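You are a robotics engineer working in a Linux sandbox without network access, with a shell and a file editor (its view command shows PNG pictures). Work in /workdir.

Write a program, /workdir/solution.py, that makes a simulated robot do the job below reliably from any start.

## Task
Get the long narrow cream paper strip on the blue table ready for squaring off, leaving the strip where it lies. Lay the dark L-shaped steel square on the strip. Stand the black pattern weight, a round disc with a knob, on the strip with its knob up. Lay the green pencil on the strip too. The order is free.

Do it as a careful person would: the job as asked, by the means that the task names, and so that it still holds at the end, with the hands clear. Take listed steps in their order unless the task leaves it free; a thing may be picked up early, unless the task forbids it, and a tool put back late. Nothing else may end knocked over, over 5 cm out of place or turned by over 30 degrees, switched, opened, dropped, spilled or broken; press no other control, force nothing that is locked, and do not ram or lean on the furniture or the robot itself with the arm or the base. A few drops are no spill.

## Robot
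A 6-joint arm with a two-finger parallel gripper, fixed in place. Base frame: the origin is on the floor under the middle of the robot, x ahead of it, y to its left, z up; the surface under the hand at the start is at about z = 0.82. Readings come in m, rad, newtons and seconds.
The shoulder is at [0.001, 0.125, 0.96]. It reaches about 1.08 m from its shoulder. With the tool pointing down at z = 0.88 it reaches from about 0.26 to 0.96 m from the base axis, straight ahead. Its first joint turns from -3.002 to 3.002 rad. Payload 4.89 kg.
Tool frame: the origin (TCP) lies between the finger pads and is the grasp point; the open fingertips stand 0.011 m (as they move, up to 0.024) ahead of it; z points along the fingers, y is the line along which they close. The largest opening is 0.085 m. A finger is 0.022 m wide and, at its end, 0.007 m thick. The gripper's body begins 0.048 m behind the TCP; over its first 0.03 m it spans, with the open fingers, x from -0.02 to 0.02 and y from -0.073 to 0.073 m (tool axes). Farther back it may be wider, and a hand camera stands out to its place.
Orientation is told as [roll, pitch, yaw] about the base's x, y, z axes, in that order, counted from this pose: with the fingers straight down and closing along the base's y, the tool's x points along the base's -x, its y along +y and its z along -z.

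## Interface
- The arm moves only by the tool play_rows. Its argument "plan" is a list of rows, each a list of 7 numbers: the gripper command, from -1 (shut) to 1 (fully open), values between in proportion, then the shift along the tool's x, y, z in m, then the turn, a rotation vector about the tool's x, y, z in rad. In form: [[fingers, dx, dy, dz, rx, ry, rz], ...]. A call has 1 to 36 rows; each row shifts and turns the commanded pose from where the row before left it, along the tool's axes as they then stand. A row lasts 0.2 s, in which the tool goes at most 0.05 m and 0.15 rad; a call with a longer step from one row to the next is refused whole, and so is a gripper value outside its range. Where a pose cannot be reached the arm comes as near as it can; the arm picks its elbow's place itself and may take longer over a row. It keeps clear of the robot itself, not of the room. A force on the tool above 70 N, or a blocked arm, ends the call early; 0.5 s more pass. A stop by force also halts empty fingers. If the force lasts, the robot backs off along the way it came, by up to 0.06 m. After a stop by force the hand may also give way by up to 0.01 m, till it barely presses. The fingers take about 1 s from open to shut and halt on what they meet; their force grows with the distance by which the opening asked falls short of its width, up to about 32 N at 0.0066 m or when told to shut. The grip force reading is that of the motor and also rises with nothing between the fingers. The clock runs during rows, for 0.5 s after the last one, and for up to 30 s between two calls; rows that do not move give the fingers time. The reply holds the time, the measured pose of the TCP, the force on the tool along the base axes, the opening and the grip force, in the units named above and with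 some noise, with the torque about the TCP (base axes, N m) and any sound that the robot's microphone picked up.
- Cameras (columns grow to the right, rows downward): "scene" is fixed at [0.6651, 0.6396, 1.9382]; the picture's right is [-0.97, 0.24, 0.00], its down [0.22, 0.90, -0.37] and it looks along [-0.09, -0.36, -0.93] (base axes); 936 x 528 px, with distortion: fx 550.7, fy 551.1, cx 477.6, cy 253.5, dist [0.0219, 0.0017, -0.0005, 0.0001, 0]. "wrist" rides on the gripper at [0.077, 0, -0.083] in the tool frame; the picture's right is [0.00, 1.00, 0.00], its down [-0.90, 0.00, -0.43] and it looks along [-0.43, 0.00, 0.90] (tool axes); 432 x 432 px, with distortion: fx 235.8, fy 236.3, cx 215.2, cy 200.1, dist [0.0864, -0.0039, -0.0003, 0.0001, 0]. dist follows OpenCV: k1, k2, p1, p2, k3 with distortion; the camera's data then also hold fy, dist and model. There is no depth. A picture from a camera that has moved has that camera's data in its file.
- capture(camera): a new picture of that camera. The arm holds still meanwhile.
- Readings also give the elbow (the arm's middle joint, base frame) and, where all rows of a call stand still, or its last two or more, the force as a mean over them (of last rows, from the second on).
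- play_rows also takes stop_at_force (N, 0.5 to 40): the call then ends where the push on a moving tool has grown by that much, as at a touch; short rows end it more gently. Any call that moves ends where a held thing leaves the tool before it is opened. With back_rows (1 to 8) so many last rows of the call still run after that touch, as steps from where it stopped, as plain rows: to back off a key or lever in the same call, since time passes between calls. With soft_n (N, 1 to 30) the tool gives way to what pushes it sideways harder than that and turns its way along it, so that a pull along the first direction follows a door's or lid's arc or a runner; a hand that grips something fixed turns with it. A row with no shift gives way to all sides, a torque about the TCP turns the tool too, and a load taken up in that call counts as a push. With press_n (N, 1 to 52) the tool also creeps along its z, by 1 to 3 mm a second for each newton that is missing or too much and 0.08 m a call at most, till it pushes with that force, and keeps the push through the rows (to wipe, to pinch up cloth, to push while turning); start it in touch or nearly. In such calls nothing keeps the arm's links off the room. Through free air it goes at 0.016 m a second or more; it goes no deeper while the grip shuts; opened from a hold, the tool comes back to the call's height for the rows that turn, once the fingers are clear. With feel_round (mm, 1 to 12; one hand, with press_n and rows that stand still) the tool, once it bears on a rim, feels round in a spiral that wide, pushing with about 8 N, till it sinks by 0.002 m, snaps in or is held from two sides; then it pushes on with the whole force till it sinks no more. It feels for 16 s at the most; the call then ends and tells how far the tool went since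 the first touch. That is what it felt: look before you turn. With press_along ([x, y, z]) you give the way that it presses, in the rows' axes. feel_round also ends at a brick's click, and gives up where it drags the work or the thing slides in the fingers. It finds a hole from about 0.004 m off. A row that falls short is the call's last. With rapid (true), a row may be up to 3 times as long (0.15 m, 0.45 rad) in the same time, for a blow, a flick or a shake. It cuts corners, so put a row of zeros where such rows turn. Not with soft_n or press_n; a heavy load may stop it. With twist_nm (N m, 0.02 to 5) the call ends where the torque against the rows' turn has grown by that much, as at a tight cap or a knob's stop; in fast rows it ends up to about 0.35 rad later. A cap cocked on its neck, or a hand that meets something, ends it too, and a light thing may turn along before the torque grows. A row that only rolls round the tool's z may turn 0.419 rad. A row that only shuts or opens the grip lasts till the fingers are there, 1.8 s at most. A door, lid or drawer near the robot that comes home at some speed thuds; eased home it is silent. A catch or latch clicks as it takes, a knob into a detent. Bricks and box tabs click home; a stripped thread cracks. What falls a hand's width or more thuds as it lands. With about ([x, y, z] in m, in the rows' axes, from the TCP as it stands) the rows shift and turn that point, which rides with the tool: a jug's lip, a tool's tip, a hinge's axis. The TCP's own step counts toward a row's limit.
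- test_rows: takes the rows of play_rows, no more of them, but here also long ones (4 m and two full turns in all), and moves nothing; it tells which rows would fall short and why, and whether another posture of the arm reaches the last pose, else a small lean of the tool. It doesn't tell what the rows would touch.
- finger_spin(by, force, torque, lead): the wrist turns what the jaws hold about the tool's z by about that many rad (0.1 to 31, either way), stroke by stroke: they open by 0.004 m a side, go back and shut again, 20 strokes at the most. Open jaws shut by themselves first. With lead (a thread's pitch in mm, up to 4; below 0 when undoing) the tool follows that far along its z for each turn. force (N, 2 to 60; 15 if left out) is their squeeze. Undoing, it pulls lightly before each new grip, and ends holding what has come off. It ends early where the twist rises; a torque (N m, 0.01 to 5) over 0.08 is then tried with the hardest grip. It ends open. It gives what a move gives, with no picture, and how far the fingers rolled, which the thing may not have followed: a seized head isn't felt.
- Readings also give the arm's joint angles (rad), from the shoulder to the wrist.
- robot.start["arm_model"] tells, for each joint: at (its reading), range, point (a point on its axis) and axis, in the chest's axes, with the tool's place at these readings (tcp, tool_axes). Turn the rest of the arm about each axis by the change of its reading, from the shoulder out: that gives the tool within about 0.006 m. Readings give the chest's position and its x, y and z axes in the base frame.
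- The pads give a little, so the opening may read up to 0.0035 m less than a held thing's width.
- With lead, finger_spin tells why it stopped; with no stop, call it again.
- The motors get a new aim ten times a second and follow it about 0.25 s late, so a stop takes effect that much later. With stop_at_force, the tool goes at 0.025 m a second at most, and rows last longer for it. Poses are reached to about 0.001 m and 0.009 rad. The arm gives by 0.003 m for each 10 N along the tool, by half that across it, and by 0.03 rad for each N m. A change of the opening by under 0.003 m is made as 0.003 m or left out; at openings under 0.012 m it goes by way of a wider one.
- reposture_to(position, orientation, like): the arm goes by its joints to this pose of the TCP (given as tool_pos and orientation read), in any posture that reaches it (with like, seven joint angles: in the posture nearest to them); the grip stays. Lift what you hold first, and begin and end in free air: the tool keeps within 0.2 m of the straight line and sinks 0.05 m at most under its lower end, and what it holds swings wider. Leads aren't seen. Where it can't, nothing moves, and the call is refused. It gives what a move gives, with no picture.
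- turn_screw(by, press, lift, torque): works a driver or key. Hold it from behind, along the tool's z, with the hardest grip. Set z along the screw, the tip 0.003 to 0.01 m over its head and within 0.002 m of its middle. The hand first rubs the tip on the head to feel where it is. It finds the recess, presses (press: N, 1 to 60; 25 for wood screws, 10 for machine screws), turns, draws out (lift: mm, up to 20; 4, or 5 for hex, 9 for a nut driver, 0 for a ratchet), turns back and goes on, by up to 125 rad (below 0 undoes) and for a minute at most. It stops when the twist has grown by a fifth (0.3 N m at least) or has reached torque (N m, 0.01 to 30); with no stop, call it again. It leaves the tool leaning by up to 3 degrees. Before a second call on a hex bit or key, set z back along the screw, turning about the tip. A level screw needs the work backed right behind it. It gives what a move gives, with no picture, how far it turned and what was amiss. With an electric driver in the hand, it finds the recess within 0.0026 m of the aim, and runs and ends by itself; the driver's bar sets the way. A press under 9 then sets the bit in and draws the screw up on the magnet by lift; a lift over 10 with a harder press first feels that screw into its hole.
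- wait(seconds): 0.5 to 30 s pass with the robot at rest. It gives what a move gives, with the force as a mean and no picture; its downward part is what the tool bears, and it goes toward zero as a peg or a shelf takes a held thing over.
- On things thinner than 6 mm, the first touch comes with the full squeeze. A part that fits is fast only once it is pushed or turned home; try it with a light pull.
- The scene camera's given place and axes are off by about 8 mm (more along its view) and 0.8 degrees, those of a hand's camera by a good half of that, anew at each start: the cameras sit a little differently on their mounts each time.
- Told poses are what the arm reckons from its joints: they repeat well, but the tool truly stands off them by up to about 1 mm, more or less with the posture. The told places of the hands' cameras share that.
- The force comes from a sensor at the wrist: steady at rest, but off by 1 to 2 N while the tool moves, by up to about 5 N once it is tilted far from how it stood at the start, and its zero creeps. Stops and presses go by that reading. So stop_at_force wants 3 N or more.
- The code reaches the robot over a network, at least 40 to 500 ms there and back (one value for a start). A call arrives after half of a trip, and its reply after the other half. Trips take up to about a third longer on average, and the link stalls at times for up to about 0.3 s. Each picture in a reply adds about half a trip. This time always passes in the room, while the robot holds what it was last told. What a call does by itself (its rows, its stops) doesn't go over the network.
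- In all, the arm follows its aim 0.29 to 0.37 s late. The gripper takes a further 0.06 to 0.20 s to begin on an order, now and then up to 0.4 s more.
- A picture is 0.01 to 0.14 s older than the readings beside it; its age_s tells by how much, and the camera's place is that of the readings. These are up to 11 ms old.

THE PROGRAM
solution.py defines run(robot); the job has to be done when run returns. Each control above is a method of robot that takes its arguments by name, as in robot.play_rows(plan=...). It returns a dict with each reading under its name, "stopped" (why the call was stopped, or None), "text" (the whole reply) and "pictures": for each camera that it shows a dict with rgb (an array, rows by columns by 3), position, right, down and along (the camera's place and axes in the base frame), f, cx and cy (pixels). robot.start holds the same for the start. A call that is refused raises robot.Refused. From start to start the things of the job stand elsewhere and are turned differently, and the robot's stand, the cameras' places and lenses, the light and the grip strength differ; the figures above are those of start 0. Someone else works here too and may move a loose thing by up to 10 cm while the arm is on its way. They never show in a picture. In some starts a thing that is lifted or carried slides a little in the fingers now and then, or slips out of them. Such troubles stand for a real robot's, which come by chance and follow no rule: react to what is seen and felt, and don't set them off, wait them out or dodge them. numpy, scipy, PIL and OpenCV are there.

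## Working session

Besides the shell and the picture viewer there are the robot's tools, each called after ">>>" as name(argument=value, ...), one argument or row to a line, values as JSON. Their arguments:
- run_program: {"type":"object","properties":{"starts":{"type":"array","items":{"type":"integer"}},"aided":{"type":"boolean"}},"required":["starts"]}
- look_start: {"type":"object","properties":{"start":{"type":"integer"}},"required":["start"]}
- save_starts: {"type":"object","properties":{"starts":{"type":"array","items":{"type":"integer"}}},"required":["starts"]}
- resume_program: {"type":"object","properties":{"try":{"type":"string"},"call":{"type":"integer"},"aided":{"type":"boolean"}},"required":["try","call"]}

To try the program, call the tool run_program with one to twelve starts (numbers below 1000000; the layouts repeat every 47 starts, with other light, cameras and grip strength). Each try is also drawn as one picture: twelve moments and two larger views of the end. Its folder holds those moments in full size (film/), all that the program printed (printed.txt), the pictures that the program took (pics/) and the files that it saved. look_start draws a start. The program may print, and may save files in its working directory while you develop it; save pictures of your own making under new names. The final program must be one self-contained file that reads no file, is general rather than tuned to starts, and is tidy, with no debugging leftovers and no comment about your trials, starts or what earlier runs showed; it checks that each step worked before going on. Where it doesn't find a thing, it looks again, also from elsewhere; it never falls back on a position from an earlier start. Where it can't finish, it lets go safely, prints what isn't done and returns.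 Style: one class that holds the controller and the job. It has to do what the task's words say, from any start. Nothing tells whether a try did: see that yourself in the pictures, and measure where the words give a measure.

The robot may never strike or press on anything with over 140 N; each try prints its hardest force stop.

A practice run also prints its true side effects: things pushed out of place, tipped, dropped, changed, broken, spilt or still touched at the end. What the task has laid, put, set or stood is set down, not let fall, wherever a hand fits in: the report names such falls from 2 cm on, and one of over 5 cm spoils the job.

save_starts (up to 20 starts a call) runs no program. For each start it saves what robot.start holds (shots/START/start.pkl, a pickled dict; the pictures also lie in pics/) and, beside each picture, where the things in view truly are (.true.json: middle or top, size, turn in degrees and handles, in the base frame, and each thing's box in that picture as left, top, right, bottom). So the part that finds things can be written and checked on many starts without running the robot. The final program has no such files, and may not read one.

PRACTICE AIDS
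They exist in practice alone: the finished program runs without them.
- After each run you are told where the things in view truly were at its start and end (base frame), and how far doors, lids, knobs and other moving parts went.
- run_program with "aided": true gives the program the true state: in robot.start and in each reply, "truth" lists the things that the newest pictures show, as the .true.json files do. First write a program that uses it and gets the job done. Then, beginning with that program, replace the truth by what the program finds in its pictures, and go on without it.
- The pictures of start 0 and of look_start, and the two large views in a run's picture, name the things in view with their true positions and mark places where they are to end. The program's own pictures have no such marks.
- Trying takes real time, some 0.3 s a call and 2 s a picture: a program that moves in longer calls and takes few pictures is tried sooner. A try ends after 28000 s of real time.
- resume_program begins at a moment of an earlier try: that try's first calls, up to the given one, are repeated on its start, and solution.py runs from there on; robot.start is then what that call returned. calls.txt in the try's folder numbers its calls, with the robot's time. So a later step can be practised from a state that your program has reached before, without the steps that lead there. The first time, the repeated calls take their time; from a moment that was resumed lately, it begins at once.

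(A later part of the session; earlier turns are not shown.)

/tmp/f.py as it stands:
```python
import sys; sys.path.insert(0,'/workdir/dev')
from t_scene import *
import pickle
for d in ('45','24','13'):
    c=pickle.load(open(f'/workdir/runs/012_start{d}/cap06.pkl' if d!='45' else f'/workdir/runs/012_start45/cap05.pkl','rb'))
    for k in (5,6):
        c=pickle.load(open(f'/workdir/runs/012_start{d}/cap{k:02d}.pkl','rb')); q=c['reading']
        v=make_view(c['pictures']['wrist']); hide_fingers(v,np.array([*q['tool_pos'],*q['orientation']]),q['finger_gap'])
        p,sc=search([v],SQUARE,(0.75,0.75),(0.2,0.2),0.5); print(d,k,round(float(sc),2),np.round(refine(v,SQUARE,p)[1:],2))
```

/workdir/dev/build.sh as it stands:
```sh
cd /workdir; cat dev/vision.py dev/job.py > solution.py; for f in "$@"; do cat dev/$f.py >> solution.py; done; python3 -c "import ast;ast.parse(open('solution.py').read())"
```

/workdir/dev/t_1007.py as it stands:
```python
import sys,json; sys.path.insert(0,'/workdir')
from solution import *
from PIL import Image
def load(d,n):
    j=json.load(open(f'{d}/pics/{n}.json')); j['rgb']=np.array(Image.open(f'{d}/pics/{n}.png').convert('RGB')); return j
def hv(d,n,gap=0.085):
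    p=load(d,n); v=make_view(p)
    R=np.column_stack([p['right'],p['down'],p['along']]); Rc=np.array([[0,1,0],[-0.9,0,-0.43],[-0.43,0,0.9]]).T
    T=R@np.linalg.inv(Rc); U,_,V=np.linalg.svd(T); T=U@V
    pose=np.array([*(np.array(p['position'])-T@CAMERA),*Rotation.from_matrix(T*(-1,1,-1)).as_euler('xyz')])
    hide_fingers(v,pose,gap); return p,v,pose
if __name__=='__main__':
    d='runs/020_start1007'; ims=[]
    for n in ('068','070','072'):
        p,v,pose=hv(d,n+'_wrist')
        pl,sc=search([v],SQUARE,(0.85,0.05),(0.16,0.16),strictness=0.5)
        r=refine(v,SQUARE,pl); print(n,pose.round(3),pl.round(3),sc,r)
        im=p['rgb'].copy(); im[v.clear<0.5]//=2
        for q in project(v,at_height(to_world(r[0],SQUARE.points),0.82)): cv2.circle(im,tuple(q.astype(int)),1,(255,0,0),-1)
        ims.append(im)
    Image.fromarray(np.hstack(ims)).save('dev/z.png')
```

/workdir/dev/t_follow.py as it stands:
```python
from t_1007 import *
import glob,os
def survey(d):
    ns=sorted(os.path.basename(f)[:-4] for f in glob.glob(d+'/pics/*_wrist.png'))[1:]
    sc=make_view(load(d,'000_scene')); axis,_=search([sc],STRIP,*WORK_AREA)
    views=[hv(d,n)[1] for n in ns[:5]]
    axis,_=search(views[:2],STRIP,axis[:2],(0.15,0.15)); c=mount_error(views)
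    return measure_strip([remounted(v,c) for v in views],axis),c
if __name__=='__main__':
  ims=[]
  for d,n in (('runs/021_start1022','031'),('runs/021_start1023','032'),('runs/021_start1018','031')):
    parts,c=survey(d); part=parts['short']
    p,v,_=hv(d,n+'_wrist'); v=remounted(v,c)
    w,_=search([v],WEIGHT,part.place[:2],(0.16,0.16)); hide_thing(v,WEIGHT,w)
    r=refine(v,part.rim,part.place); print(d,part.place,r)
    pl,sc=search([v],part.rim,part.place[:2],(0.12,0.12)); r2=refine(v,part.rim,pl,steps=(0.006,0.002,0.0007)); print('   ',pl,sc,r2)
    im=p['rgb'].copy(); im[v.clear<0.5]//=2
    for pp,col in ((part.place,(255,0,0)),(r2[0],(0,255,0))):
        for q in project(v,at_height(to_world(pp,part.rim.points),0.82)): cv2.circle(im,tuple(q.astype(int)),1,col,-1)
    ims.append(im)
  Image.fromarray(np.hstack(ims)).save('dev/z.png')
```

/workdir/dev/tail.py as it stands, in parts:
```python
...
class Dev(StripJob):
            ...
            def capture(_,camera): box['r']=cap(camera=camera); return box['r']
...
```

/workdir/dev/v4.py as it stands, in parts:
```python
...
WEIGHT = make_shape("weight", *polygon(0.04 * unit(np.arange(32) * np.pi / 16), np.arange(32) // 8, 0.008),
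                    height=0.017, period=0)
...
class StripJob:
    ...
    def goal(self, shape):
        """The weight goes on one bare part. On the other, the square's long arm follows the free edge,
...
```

>>> run_program(
  starts=[1027,1028,1029,1030,1031,1013,1016,1032,1033,1034,1035,1036],
)

```text
start 1027: the program ran to its end; ended at 144 s after 64 calls; force stops 0; side effects: none; picture: runs/026_start1027/film.png
truly, at the start (base frame, m): steel square middle [1.001, -0.078, 0.821], turned -91.0 degrees; long paper strip middle [0.493, 0.4, 0.821], its own corners [[0.119, 0.675, 0.836], [0.797, 0.039, 0.82], [0.872, 0.114, 0.82], [0.215, 0.72, 0.821]], 100% lying open; black pattern weight middle [0.838, 0.52, 0.847], turned -138.0 degrees; green pencil middle [0.624, 0.716, 0.824], turned 88.0 degrees
truly, at the end (base frame, m): steel square middle [0.685, 0.165, 0.821], turned 136.0 degrees; long paper strip middle [0.493, 0.4, 0.821], its own corners [[0.119, 0.676, 0.836], [0.797, 0.039, 0.82], [0.872, 0.114, 0.82], [0.215, 0.72, 0.821]], 100% lying open; black pattern weight middle [0.323, 0.558, 0.847], turned -106.0 degrees; green pencil middle [0.729, 0.178, 0.824], turned 136.0 degrees; pattern sheet middle [0.496, 0.304, 0.82], its own corners [[0.318, 0.449, 0.82], [0.512, 0.077, 0.816], [0.667, 0.155, 0.82], [0.488, 0.535, 0.82]], 100% lying open
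All three are on the strip.

start 1028: the program ran to its end; ended at 193 s after 85 calls; force stops 0; side effects: none; picture: runs/026_start1028/film.png
truly, at the start (base frame, m): steel square middle [0.924, 0.024, 0.821], turned -117.0 degrees; long paper strip middle [0.458, 0.436, 0.821], its own corners [[0.083, 0.711, 0.836], [0.762, 0.075, 0.82], [0.837, 0.15, 0.82], [0.179, 0.755, 0.821]], 100% lying open; black pattern weight middle [0.753, 0.486, 0.847], turned -75.0 degrees; green pencil middle [0.69, 0.416, 0.824], turned 145.0 degrees; pattern sheet middle [0.461, 0.34, 0.82], its own corners [[0.283, 0.485, 0.82], [0.476, 0.112, 0.816], [0.631, 0.191, 0.82], [0.452, 0.571, 0.82]], 100% lying open
truly, at the end (base frame, m): steel square middle [0.647, 0.199, 0.821], turned 136.0 degrees; long paper strip middle [0.458, 0.436, 0.821], its own corners [[0.083, 0.711, 0.836], [0.762, 0.075, 0.82], [0.837, 0.15, 0.82], [0.179, 0.756, 0.821]], 100% lying open; black pattern weight middle [0.286, 0.598, 0.847], turned -48.0 degrees; green pencil middle [0.69, 0.215, 0.824], turned 136.0 degrees; pattern sheet middle [0.461, 0.34, 0.82], its own corners [[0.283, 0.485, 0.82], [0.476, 0.112, 0.816], [0.631, 0.191, 0.82], [0.452, 0.571, 0.82]], 100% lying open
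The square slipped or was stopped on the way.
All three are on the strip.

start 1029: the program ran to its end; ended at 132 s after 64 calls; force stops 0; side effects: none; picture: runs/026_start1029/film.png
truly, at the start (base frame, m): steel square middle [0.971, -0.031, 0.821], turned -126.0 degrees; long paper strip middle [0.422, 0.471, 0.821], its own corners [[0.048, 0.746, 0.836], [0.726, 0.11, 0.82], [0.802, 0.185, 0.82], [0.144, 0.791, 0.821]], 100% lying open; black pattern weight middle [0.826, 0.506, 0.847], turned 94.0 degrees; green pencil middle [0.562, 0.712, 0.824], turned 84.0 degrees; pattern sheet middle [0.425, 0.375, 0.82], its own corners [[0.248, 0.52, 0.82], [0.441, 0.147, 0.816], [0.596, 0.226, 0.82], [0.417, 0.606, 0.82]], 100% lying open
truly, at the end (base frame, m): steel square middle [0.616, 0.235, 0.821], turned 136.0 degrees; long paper strip middle [0.422, 0.471, 0.821], its own corners [[0.048, 0.746, 0.836], [0.726, 0.11, 0.82], [0.802, 0.185, 0.82], [0.144, 0.791, 0.821]], 100% lying open; black pattern weight middle [0.25, 0.631, 0.847], turned 134.0 degrees; green pencil middle [0.656, 0.249, 0.824], turned 136.0 degrees; pattern sheet middle [0.425, 0.375, 0.82], its own corners [[0.248, 0.52, 0.82], [0.441, 0.147, 0.816], [0.596, 0.226, 0.82], [0.417, 0.606, 0.82]], 100% lying open
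truly, parts that move: black binder clip arm turns from 0 (shut) to 30 (open) degrees: -0 at the start, -0 to -0 on the way, -0 at the end
All three are on the strip.

start 1030: the program ran to its end; ended at 160 s after 83 calls; force stops 0; side effects: none; picture: runs/026_start1030/film.png
truly, at the start (base frame, m): steel square middle [0.731, -0.169, 0.821], turned -136.0 degrees; long paper strip middle [0.387, 0.365, 0.821], its own corners [[0.013, 0.64, 0.836], [0.691, 0.004, 0.82], [0.766, 0.079, 0.82], [0.109, 0.685, 0.821]], 100% lying open; black pattern weight middle [0.746, 0.282, 0.847], turned -12.0 degrees; green pencil middle [0.449, 0.512, 0.824], turned 107.0 degrees; pattern sheet middle [0.39, 0.269, 0.82], its own corners [[0.212, 0.414, 0.82], [0.406, 0.041, 0.816], [0.561, 0.12, 0.82], [0.381, 0.5, 0.82]], 100% lying open
truly, at the end (base frame, m): steel square middle [0.579, 0.128, 0.821], turned 136.0 degrees; long paper strip middle [0.387, 0.365, 0.821], its own corners [[0.013, 0.64, 0.836], [0.691, 0.004, 0.82], [0.766, 0.079, 0.82], [0.108, 0.685, 0.821]], 100% lying open; black pattern weight middle [0.215, 0.523, 0.847], turned 38.0 degrees; green pencil middle [0.621, 0.143, 0.824], turned 136.0 degrees; pattern sheet middle [0.39, 0.269, 0.82], its own corners [[0.212, 0.414, 0.82], [0.406, 0.041, 0.816], [0.561, 0.12, 0.82], [0.381, 0.5, 0.82]], 100% lying open
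The pencil slipped or was stopped on the way.
All three are on the strip.

start 1031: the program ran to its end; ended at 131 s after 64 calls; force stops 0; side effects: none; picture: runs/026_start1031/film.png
truly, at the start (base frame, m): steel square middle [0.852, -0.027, 0.821], turned -96.0 degrees; long paper strip middle [0.352, 0.4, 0.821], its own corners [[-0.022, 0.675, 0.836], [0.656, 0.039, 0.82], [0.731, 0.114, 0.82], [0.073, 0.72, 0.821]], 100% lying open; black pattern weight middle [0.722, 0.493, 0.847], turned 12.0 degrees; green pencil middle [0.491, 0.482, 0.824], turned 108.0 degrees; pattern sheet middle [0.355, 0.304, 0.82], its own corners [[0.177, 0.449, 0.82], [0.37, 0.077, 0.816], [0.525, 0.155, 0.82], [0.346, 0.535, 0.82]], 100% lying open
truly, at the end (base frame, m): steel square middle [0.543, 0.161, 0.821], turned 137.0 degrees; long paper strip middle [0.351, 0.4, 0.821], its own corners [[-0.023, 0.676, 0.836], [0.655, 0.039, 0.82], [0.73, 0.113, 0.82], [0.073, 0.72, 0.821]], 100% lying open; black pattern weight middle [0.178, 0.562, 0.847], turned 53.0 degrees; green pencil middle [0.585, 0.178, 0.824], turned 136.0 degrees; pattern sheet middle [0.355, 0.304, 0.82], its own corners [[0.177, 0.449, 0.82], [0.37, 0.077, 0.816], [0.525, 0.155, 0.82], [0.346, 0.535, 0.82]], 100% lying open
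All three are on the strip.

start 1013: the program ran to its end; ended at 255 s after 107 calls; force stops 0; side effects: none; picture: runs/026_start1013/film.png
truly, at the start (base frame, m): steel square middle [0.979, 0.258, 0.821], turned -34.0 degrees; long paper strip middle [0.458, 0.436, 0.821], its own corners [[0.084, 0.711, 0.836], [0.762, 0.074, 0.82], [0.837, 0.15, 0.82], [0.18, 0.755, 0.821]], 100% lying open; black pattern weight middle [0.709, 0.585, 0.847], turned -112.0 degrees; green pencil middle [0.597, 0.733, 0.824], turned -115.0 degrees; pattern sheet middle [0.461, 0.34, 0.82], its own corners [[0.283, 0.485, 0.82], [0.477, 0.112, 0.816], [0.632, 0.191, 0.82], [0.452, 0.571, 0.82]], 100% lying open
truly, at the end (base frame, m): steel square middle [0.649, 0.199, 0.821], turned 136.0 degrees; long paper strip middle [0.458, 0.436, 0.821], its own corners [[0.083, 0.711, 0.836], [0.762, 0.074, 0.82], [0.837, 0.149, 0.82], [0.179, 0.755, 0.821]], 100% lying open; black pattern weight middle [0.286, 0.6, 0.847], turned -85.0 degrees; green pencil middle [0.688, 0.215, 0.824], turned -44.0 degrees; pattern sheet middle [0.461, 0.34, 0.82], its own corners [[0.283, 0.485, 0.82], [0.477, 0.112, 0.816], [0.632, 0.191, 0.82], [0.452, 0.571, 0.82]], 100% lying open
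The square slipped or was stopped on the way.
The square slipped or was stopped on the way.
The square slipped or was stopped on the way.
All three are on the strip.

start 1016: the program ran to its end; ended at 197 s after 82 calls; force stops 0; side effects: none; picture: runs/026_start1016/film.png
truly, at the start (base frame, m): steel square middle [0.946, -0.068, 0.821], turned -103.0 degrees; long paper strip middle [0.458, 0.436, 0.821], its own corners [[0.083, 0.711, 0.836], [0.762, 0.075, 0.82], [0.837, 0.15, 0.82], [0.179, 0.755, 0.821]], 100% lying open; black pattern weight middle [0.727, 0.465, 0.847], turned -150.0 degrees; green pencil middle [0.798, 0.644, 0.824], turned -35.0 degrees; pattern sheet middle [0.461, 0.34, 0.82], its own corners [[0.283, 0.485, 0.82], [0.476, 0.112, 0.816], [0.631, 0.191, 0.82], [0.452, 0.571, 0.82]], 100% lying open
truly, at the end (base frame, m): steel square middle [0.649, 0.199, 0.821], turned 137.0 degrees; long paper strip middle [0.458, 0.436, 0.821], its own corners [[0.083, 0.711, 0.836], [0.762, 0.075, 0.82], [0.837, 0.15, 0.82], [0.179, 0.756, 0.821]], 100% lying open; black pattern weight middle [0.286, 0.598, 0.847], turned -120.0 degrees; green pencil middle [0.685, 0.213, 0.824], turned -43.0 degrees; pattern sheet middle [0.461, 0.34, 0.82], its own corners [[0.283, 0.485, 0.82], [0.476, 0.112, 0.816], [0.631, 0.191, 0.82], [0.452, 0.571, 0.82]], 100% lying open
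All three are on the strip.

start 1032: the program ran to its end; ended at 131 s after 64 calls; force stops 0; side effects: none; picture: runs/026_start1032/film.png
truly, at the start (base frame, m): steel square middle [0.771, -0.256, 0.821], turned 171.0 degrees; long paper strip middle [0.422, 0.33, 0.821], its own corners [[0.048, 0.605, 0.836], [0.726, -0.031, 0.82], [0.802, 0.044, 0.82], [0.144, 0.649, 0.821]], 100% lying open; black pattern weight middle [0.58, 0.433, 0.847], turned -99.0 degrees; green pencil middle [0.832, 0.406, 0.824], turned 128.0 degrees; pattern sheet middle [0.425, 0.234, 0.82], its own corners [[0.247, 0.379, 0.82], [0.441, 0.006, 0.816], [0.596, 0.085, 0.82], [0.417, 0.465, 0.82]], 100% lying open
truly, at the end (base frame, m): steel square middle [0.613, 0.095, 0.821], turned 136.0 degrees; long paper strip middle [0.422, 0.33, 0.821], its own corners [[0.048, 0.605, 0.836], [0.727, -0.031, 0.82], [0.802, 0.044, 0.82], [0.144, 0.649, 0.821]], 100% lying open; black pattern weight middle [0.25, 0.491, 0.847], turned -68.0 degrees; green pencil middle [0.655, 0.108, 0.824], turned 136.0 degrees; pattern sheet middle [0.425, 0.234, 0.82], its own corners [[0.247, 0.379, 0.82], [0.441, 0.006, 0.816], [0.596, 0.085, 0.82], [0.417, 0.465, 0.82]], 100% lying open
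All three are on the strip.

start 1033: the program ran to its end; ended at 133 s after 64 calls; force stops 0; side effects: none; picture: runs/026_start1033/film.png
truly, at the start (base frame, m): steel square middle [0.86, -0.3, 0.821], turned -156.0 degrees; long paper strip middle [0.387, 0.365, 0.821], its own corners [[0.013, 0.64, 0.836], [0.691, 0.004, 0.82], [0.766, 0.079, 0.82], [0.109, 0.685, 0.821]], 100% lying open; black pattern weight middle [0.742, 0.34, 0.847], turned 117.0 degrees; green pencil middle [0.64, 0.572, 0.824], turned 115.0 degrees; pattern sheet middle [0.39, 0.269, 0.82], its own corners [[0.212, 0.414, 0.82], [0.406, 0.041, 0.816], [0.561, 0.12, 0.82], [0.381, 0.5, 0.82]], 100% lying open
truly, at the end (base frame, m): steel square middle [0.579, 0.129, 0.821], turned 137.0 degrees; long paper strip middle [0.387, 0.365, 0.821], its own corners [[0.012, 0.64, 0.836], [0.691, 0.004, 0.82], [0.766, 0.079, 0.82], [0.108, 0.685, 0.821]], 100% lying open; black pattern weight middle [0.215, 0.526, 0.847], turned 165.0 degrees; green pencil middle [0.621, 0.142, 0.824], turned 136.0 degrees; pattern sheet middle [0.39, 0.269, 0.82], its own corners [[0.212, 0.414, 0.82], [0.406, 0.041, 0.816], [0.561, 0.12, 0.82], [0.381, 0.5, 0.82]], 100% lying open
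All three are on the strip.

start 1034: the program ran to its end; ended at 156 s after 70 calls; force stops 0; side effects: none; picture: runs/026_start1034/film.png
truly, at the start (base frame, m): steel square middle [0.901, -0.117, 0.821], turned -124.0 degrees; long paper strip middle [0.387, 0.436, 0.821], its own corners [[0.013, 0.711, 0.836], [0.691, 0.075, 0.82], [0.766, 0.15, 0.82], [0.108, 0.755, 0.821]], 100% lying open; black pattern weight middle [0.778, 0.398, 0.847], turned -57.0 degrees; green pencil middle [0.426, 0.68, 0.824], turned -15.0 degrees
truly, at the end (base frame, m): steel square middle [0.578, 0.198, 0.821], turned 137.0 degrees; long paper strip middle [0.387, 0.436, 0.821], its own corners [[0.012, 0.711, 0.836], [0.691, 0.075, 0.82], [0.766, 0.15, 0.82], [0.108, 0.756, 0.821]], 100% lying open; black pattern weight middle [0.217, 0.6, 0.847], turned -12.0 degrees; green pencil middle [0.615, 0.214, 0.824], turned -44.0 degrees; pattern sheet middle [0.39, 0.34, 0.82], its own corners [[0.212, 0.485, 0.82], [0.406, 0.112, 0.816], [0.561, 0.191, 0.82], [0.381, 0.571, 0.82]], 100% lying open
All three are on the strip.

start 1035: the program ran to its end; ended at 133 s after 64 calls; force stops 0; side effects: none; picture: runs/026_start1035/film.png
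truly, at the start (base frame, m): steel square middle [0.962, -0.023, 0.821], turned 5.0 degrees; long paper strip middle [0.387, 0.365, 0.821], its own corners [[0.013, 0.64, 0.836], [0.691, 0.004, 0.82], [0.766, 0.079, 0.82], [0.109, 0.685, 0.821]], 100% lying open; black pattern weight middle [0.824, 0.327, 0.847], turned 168.0 degrees; green pencil middle [0.678, 0.476, 0.824], turned -155.0 degrees
truly, at the end (base frame, m): steel square middle [0.578, 0.128, 0.821], turned 136.0 degrees; long paper strip middle [0.387, 0.365, 0.821], its own corners [[0.013, 0.64, 0.836], [0.691, 0.004, 0.82], [0.766, 0.079, 0.82], [0.108, 0.685, 0.821]], 100% lying open; black pattern weight middle [0.212, 0.524, 0.847], turned -140.0 degrees; green pencil middle [0.616, 0.143, 0.824], turned 136.0 degrees; pattern sheet middle [0.39, 0.269, 0.82], its own corners [[0.212, 0.414, 0.82], [0.406, 0.042, 0.816], [0.561, 0.12, 0.82], [0.381, 0.5, 0.82]], 100% lying open
truly, parts that move: black binder clip arm turns from 0 (shut) to 30 (open) degrees: -0 at the start, -0 to -0 on the way, -0 at the end; silver binder clip arm turns from 0 (shut) to 30 (open) degrees: -0 at the start, -0 to -0 on the way, -0 at the end
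All three are on the strip.

start 1036: the program ran to its end; ended at 128 s after 64 calls; force stops 0; side effects: none; picture: runs/026_start1036/film.png
truly, at the start (base frame, m): steel square middle [0.955, 0.036, 0.821], turned 39.0 degrees; long paper strip middle [0.422, 0.4, 0.821], its own corners [[0.048, 0.675, 0.836], [0.726, 0.039, 0.82], [0.802, 0.114, 0.82], [0.144, 0.72, 0.821]], 100% lying open; black pattern weight middle [0.78, 0.455, 0.847], turned 111.0 degrees; green pencil middle [0.482, 0.588, 0.824], turned 165.0 degrees; pattern sheet middle [0.425, 0.304, 0.82], its own corners [[0.248, 0.449, 0.82], [0.441, 0.077, 0.816], [0.596, 0.155, 0.82], [0.417, 0.535, 0.82]], 100% lying open
truly, at the end (base frame, m): steel square middle [0.614, 0.162, 0.821], turned 136.0 degrees; long paper strip middle [0.422, 0.4, 0.821], its own corners [[0.048, 0.676, 0.836], [0.726, 0.039, 0.82], [0.801, 0.114, 0.82], [0.144, 0.72, 0.821]], 100% lying open; black pattern weight middle [0.249, 0.56, 0.847], turned 151.0 degrees; green pencil middle [0.656, 0.178, 0.824], turned 136.0 degrees; pattern sheet middle [0.425, 0.304, 0.82], its own corners [[0.248, 0.449, 0.82], [0.441, 0.077, 0.816], [0.596, 0.155, 0.82], [0.417, 0.535, 0.82]], 100% lying open
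truly, parts that move: black binder clip arm turns from 0 (shut) to 30 (open) degrees: -0 at the start, -0 to -0 on the way, -0 at the end; silver binder clip arm turns from 0 (shut) to 30 (open) degrees: -0 at the start, -0 to -0 on the way, -0 at the end
All three are on the strip.
```

View /workdir/runs/026_start1013/film.png

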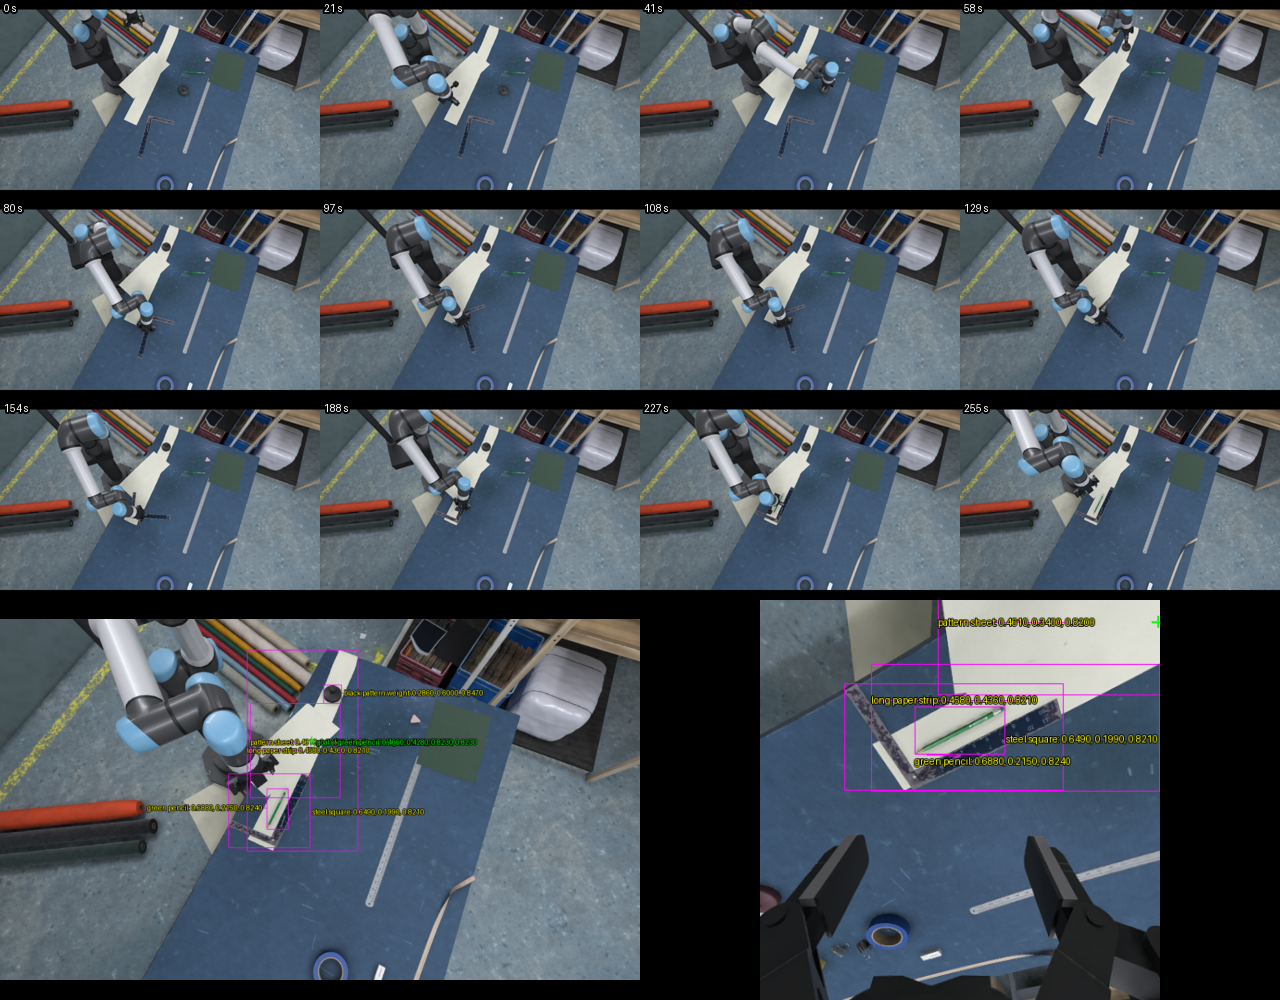

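```bash
cd /workdir && cat > dev/mk_shift.py <<'EOF'
from t_follow import *
import pickle,base64
parts,c=survey('runs/021_start1022')
blob=base64.b64encode(pickle.dumps((parts,c))).decode()
open('dev/shift.py','w').write(f'''
import base64
class Sh(Dev):
    def __init__(s,robot):
        robot.start=robot.capture(camera='scene'); Dev.__init__(s,robot)
    def survey_strip(s):
        s.parts,s.mount=_pk.loads(base64.b64decode("{blob}")); s.places['weight']=s.goal(WEIGHT); return True
def run(robot):
    global _J
    _J=Sh(robot); _J.run(); print(' '.join(_J.L))
''')
EOF
python3 dev/mk_shift.py && sh dev/build.sh tail shift
```

```text
(no output)
```

>>> resume_program(
  try="021_start1022",
  call=24,
  aided=true,
)

```text
start 1022: the program crashed; ended at 45 s after 1 calls; force stops 0; side effects: none; picture: runs/027_start1022/film.png
truly, at the start (base frame, m): steel square middle [0.88, -0.16, 0.821], turned -173.0 degrees; long paper strip middle [0.422, 0.33, 0.821], its own corners [[0.048, 0.605, 0.836], [0.726, -0.031, 0.82], [0.802, 0.044, 0.82], [0.144, 0.649, 0.821]], 100% lying open; black pattern weight middle [0.857, 0.333, 0.847], turned 36.0 degrees; green pencil middle [0.548, 0.524, 0.824], turned -72.0 degrees; pattern sheet middle [0.425, 0.234, 0.82], its own corners [[0.247, 0.379, 0.82], [0.441, 0.006, 0.816], [0.596, 0.085, 0.82], [0.417, 0.465, 0.82]], 100% lying open
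truly, at the end (base frame, m): steel square middle [0.88, -0.16, 0.821], turned -173.0 degrees; long paper strip middle [0.422, 0.33, 0.821], its own corners [[0.048, 0.605, 0.836], [0.726, -0.031, 0.82], [0.802, 0.044, 0.82], [0.144, 0.649, 0.821]], 100% lying open; black pattern weight middle [0.611, 0.404, 0.847], turned 31.0 degrees; green pencil middle [0.548, 0.524, 0.824], turned -72.0 degrees; pattern sheet middle [0.425, 0.234, 0.82], its own corners [[0.247, 0.379, 0.82], [0.441, 0.006, 0.816], [0.596, 0.085, 0.82], [0.417, 0.465, 0.82]], 100% lying open
Traceback (most recent call last):
  File "solution.py", line 847, in run
    _J=Sh(robot); _J.run(); print(' '.join(_J.L))
                  ~~~~~~^^
  File "solution.py", line 762, in run
    results = {shape.name: self.settle(shape) for shape in self.ORDER}
                           ~~~~~~~~~~~^^^^^^^
  File "solution.py", line 741, in settle
    place = self.locate(shape)
  File "solution.py", line 803, in locate
    p=StripJob.locate(s,sh); t=s.tr.get(_NAMES[sh.name]); e=''
  File "solution.py", line 588, in locate
    place = self.inspect(shape, place)
  File "solution.py", line 571, in inspect
    view = self.look_at(aim, height)
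  File "solution.py", line 505, in look_at
    self.rise()
    ~~~~~~~~~^^
  File "solution.py", line 485, in rise
    pose = self.pose
           ^^^^^^^^^
  File "solution.py", line 442, in pose
    pose = np.array([*self.reading["tool_pos"], *self.reading["orientation"]], float)
                      ~~~~~~~~~~~~^^^^^^^^^^^^
KeyError: 'tool_pos'
```

```bash
cd /workdir && sed -i "s/021_start1022/021_start1023/; s/robot.start=robot.capture(camera='scene')/robot.start['pictures']=robot.capture(camera='scene')['pictures']/" dev/mk_shift.py && python3 dev/mk_shift.py && sh dev/build.sh tail shift
```

```text
Traceback (most recent call last):
  File "/workdir/dev/mk_shift.py", line 3, in <module>
    parts,c=survey('runs/021_start1023')
            ~~~~~~^^^^^^^^^^^^^^^^^^^^^^
  File "/workdir/dev/t_follow.py", line 5, in survey
    sc=make_view(load(d,'000_scene')); axis,_=search([sc],STRIP,*WORK_AREA)
                                              ~~~~~~^^^^^^^^^^^^^^^^^^^^^^^
  File "/workdir/solution.py", line 832, in search
    r=_search(views,shape,*a,**k); _J.log('     search',shape.name,len(views),r[0],float(r[1])); return r
                                   ^^
NameError: name '_J' is not defined
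```

>>> resume_program(
  try="021_start1023",
  call=24,
  aided=true,
)

```text
start 1023: the program crashed; ended at 51 s after 1 calls; force stops 0; side effects: none; picture: runs/028_start1023/film.png
truly, at the start (base frame, m): steel square middle [0.93, 0.259, 0.821], turned 50.0 degrees; long paper strip middle [0.387, 0.436, 0.821], its own corners [[0.013, 0.711, 0.836], [0.691, 0.074, 0.82], [0.766, 0.15, 0.82], [0.109, 0.755, 0.821]], 100% lying open; black pattern weight middle [0.529, 0.515, 0.847], turned 168.0 degrees; green pencil middle [0.372, 0.691, 0.824], turned -65.0 degrees; pattern sheet middle [0.39, 0.34, 0.82], its own corners [[0.212, 0.485, 0.82], [0.406, 0.112, 0.816], [0.561, 0.191, 0.82], [0.381, 0.571, 0.82]], 100% lying open
truly, at the end (base frame, m): steel square middle [0.93, 0.259, 0.821], turned 50.0 degrees; long paper strip middle [0.369, 0.427, 0.821], its own corners [[-0.022, 0.678, 0.836], [0.696, 0.086, 0.82], [0.766, 0.166, 0.82], [0.071, 0.729, 0.821]], 100% lying open; black pattern weight middle [0.215, 0.604, 0.847], turned -169.0 degrees; green pencil middle [0.372, 0.691, 0.824], turned -65.0 degrees; pattern sheet middle [0.364, 0.322, 0.82], its own corners [[0.154, 0.416, 0.819], [0.439, 0.106, 0.817], [0.568, 0.223, 0.821], [0.295, 0.543, 0.821]], 100% lying open
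Traceback (most recent call last):
  File "solution.py", line 847, in run
    _J=Sh(robot); _J.run(); print(' '.join(_J.L))
                  ~~~~~~^^
  File "solution.py", line 762, in run
    results = {shape.name: self.settle(shape) for shape in self.ORDER}
                           ~~~~~~~~~~~^^^^^^^
  File "solution.py", line 741, in settle
    place = self.locate(shape)
  File "solution.py", line 803, in locate
    p=StripJob.locate(s,sh); t=s.tr.get(_NAMES[sh.name]); e=''
  File "solution.py", line 588, in locate
    place = self.inspect(shape, place)
  File "solution.py", line 571, in inspect
    view = self.look_at(aim, height)
  File "solution.py", line 505, in look_at
    self.rise()
    ~~~~~~~~~^^
  File "solution.py", line 485, in rise
    pose = self.pose
           ^^^^^^^^^
  File "solution.py", line 442, in pose
    pose = np.array([*self.reading["tool_pos"], *self.reading["orientation"]], float)
                      ~~~~~~~~~~~~^^^^^^^^^^^^
KeyError: 'tool_pos'
```

```bash
cd /workdir && sh dev/build.sh && python3 dev/mk_shift.py && sh dev/build.sh tail shift && grep -c "robot.start\['pictures'\]=" solution.py
```

```text
1
```

>>> resume_program(
  try="021_start1023",
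  call=24,
  aided=true,
)

```text
start 1023: the program ran to its end; ended at 209 s after 76 calls; force stops 0; side effects: none; picture: runs/029_start1023/film.png
truly, at the start (base frame, m): steel square middle [0.93, 0.259, 0.821], turned 50.0 degrees; long paper strip middle [0.387, 0.436, 0.821], its own corners [[0.013, 0.711, 0.836], [0.691, 0.074, 0.82], [0.766, 0.15, 0.82], [0.109, 0.755, 0.821]], 100% lying open; black pattern weight middle [0.529, 0.515, 0.847], turned 168.0 degrees; green pencil middle [0.372, 0.691, 0.824], turned -65.0 degrees; pattern sheet middle [0.39, 0.34, 0.82], its own corners [[0.212, 0.485, 0.82], [0.406, 0.112, 0.816], [0.561, 0.191, 0.82], [0.381, 0.571, 0.82]], 100% lying open
truly, at the end (base frame, m): steel square middle [0.576, 0.204, 0.821], turned 140.0 degrees; long paper strip middle [0.369, 0.427, 0.821], its own corners [[-0.022, 0.678, 0.836], [0.696, 0.086, 0.82], [0.766, 0.166, 0.82], [0.071, 0.729, 0.821]], 100% lying open; black pattern weight middle [0.192, 0.574, 0.847], turned -166.0 degrees; green pencil middle [0.614, 0.223, 0.824], turned -40.0 degrees; pattern sheet middle [0.364, 0.322, 0.82], its own corners [[0.154, 0.416, 0.819], [0.439, 0.107, 0.817], [0.568, 0.223, 0.821], [0.295, 0.543, 0.821]], 100% lying open
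truly, parts that move: black binder clip arm turns from 0 (shut) to 30 (open) degrees: -0 at the start, -0 to -0 on the way, -0 at the end; silver binder clip arm turns from 0 (shut) to 30 (open) degrees: -0 at the start, -0 to -0 on the way, -0 at the end
The pencil slipped or was stopped on the way.
All three are on the strip.
snap1? snap2 snap2 w(0,0.838) s p! p
```

```bash
cd /workdir && sh dev/build.sh && cmp solution.py dev/v4.py && echo clean && grep -E "snap|locate" runs/029_start1023/log.txt | cut -c1-140
```

```text
clean
 52.5 locate weight cap 0 [0.215, 0.603, 0.0] err [0.5, 1.4] off [4.0, -4.0] -0.0 True
 52.5   snap False (0.001,) [0.0, -0.0]
 57.1   snap True (0.012, 0.002) [12.0, -12.0]
 62.2   snap True (0.012, 0.002) [0.1, 34.0]
 87.3 locate weight cap 4 [0.191, 0.573, 0.0] err [1.2, 0.8] off [0.0, 0.0] -0.0 True
 87.3   snap True (0.001,) [-0.0, -1.0]
 94.5 locate square cap 5 [0.971, 0.175, 0.869] err [0.4, -1.0] off [-281.0, -150.0] -90.1 False
130.7 locate square cap 7 [0.659, 0.244, 2.435] err [0.0, 0.1] off [1.0, -2.0] -0.4 True
130.7   snap True (0.001,) [0.0, -1.0]
136.5 locate pencil cap 8 [0.372, 0.69, 2.014] err [0.9, -0.4] off [487.0, -202.0] -24.5 False
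165.0 locate pencil cap 11 [0.556, 0.429, 2.026] err [1.2, 0.1] off [179.0, -121.0] -23.8 False
196.6 locate pencil cap 13 [0.615, 0.222, 2.445] err [1.4, -0.5] off [-0.0, -0.0] 0.1 True
196.6   snap True (0.001,) [0.0, -0.0]
201.4 locate weight cap 14 [0.191, 0.572, 0.0] err [0.9, 1.3] off [-0.0, 1.0] -0.0 True
201.4   snap True (0.001,) [0.0, -0.0]
205.9 locate square cap 15 [0.659, 0.244, 2.433] err [0.0, 0.1] off [1.0, -1.0] -0.5 True
205.9   snap True (0.001,) [0.0, -0.0]
208.0 locate pencil cap 16 [0.614, 0.222, 2.439] err [1.1, -0.7] off [0.0, 0.0] -0.2 True
208.0   snap True (0.001,) [0.0, -0.0]
```

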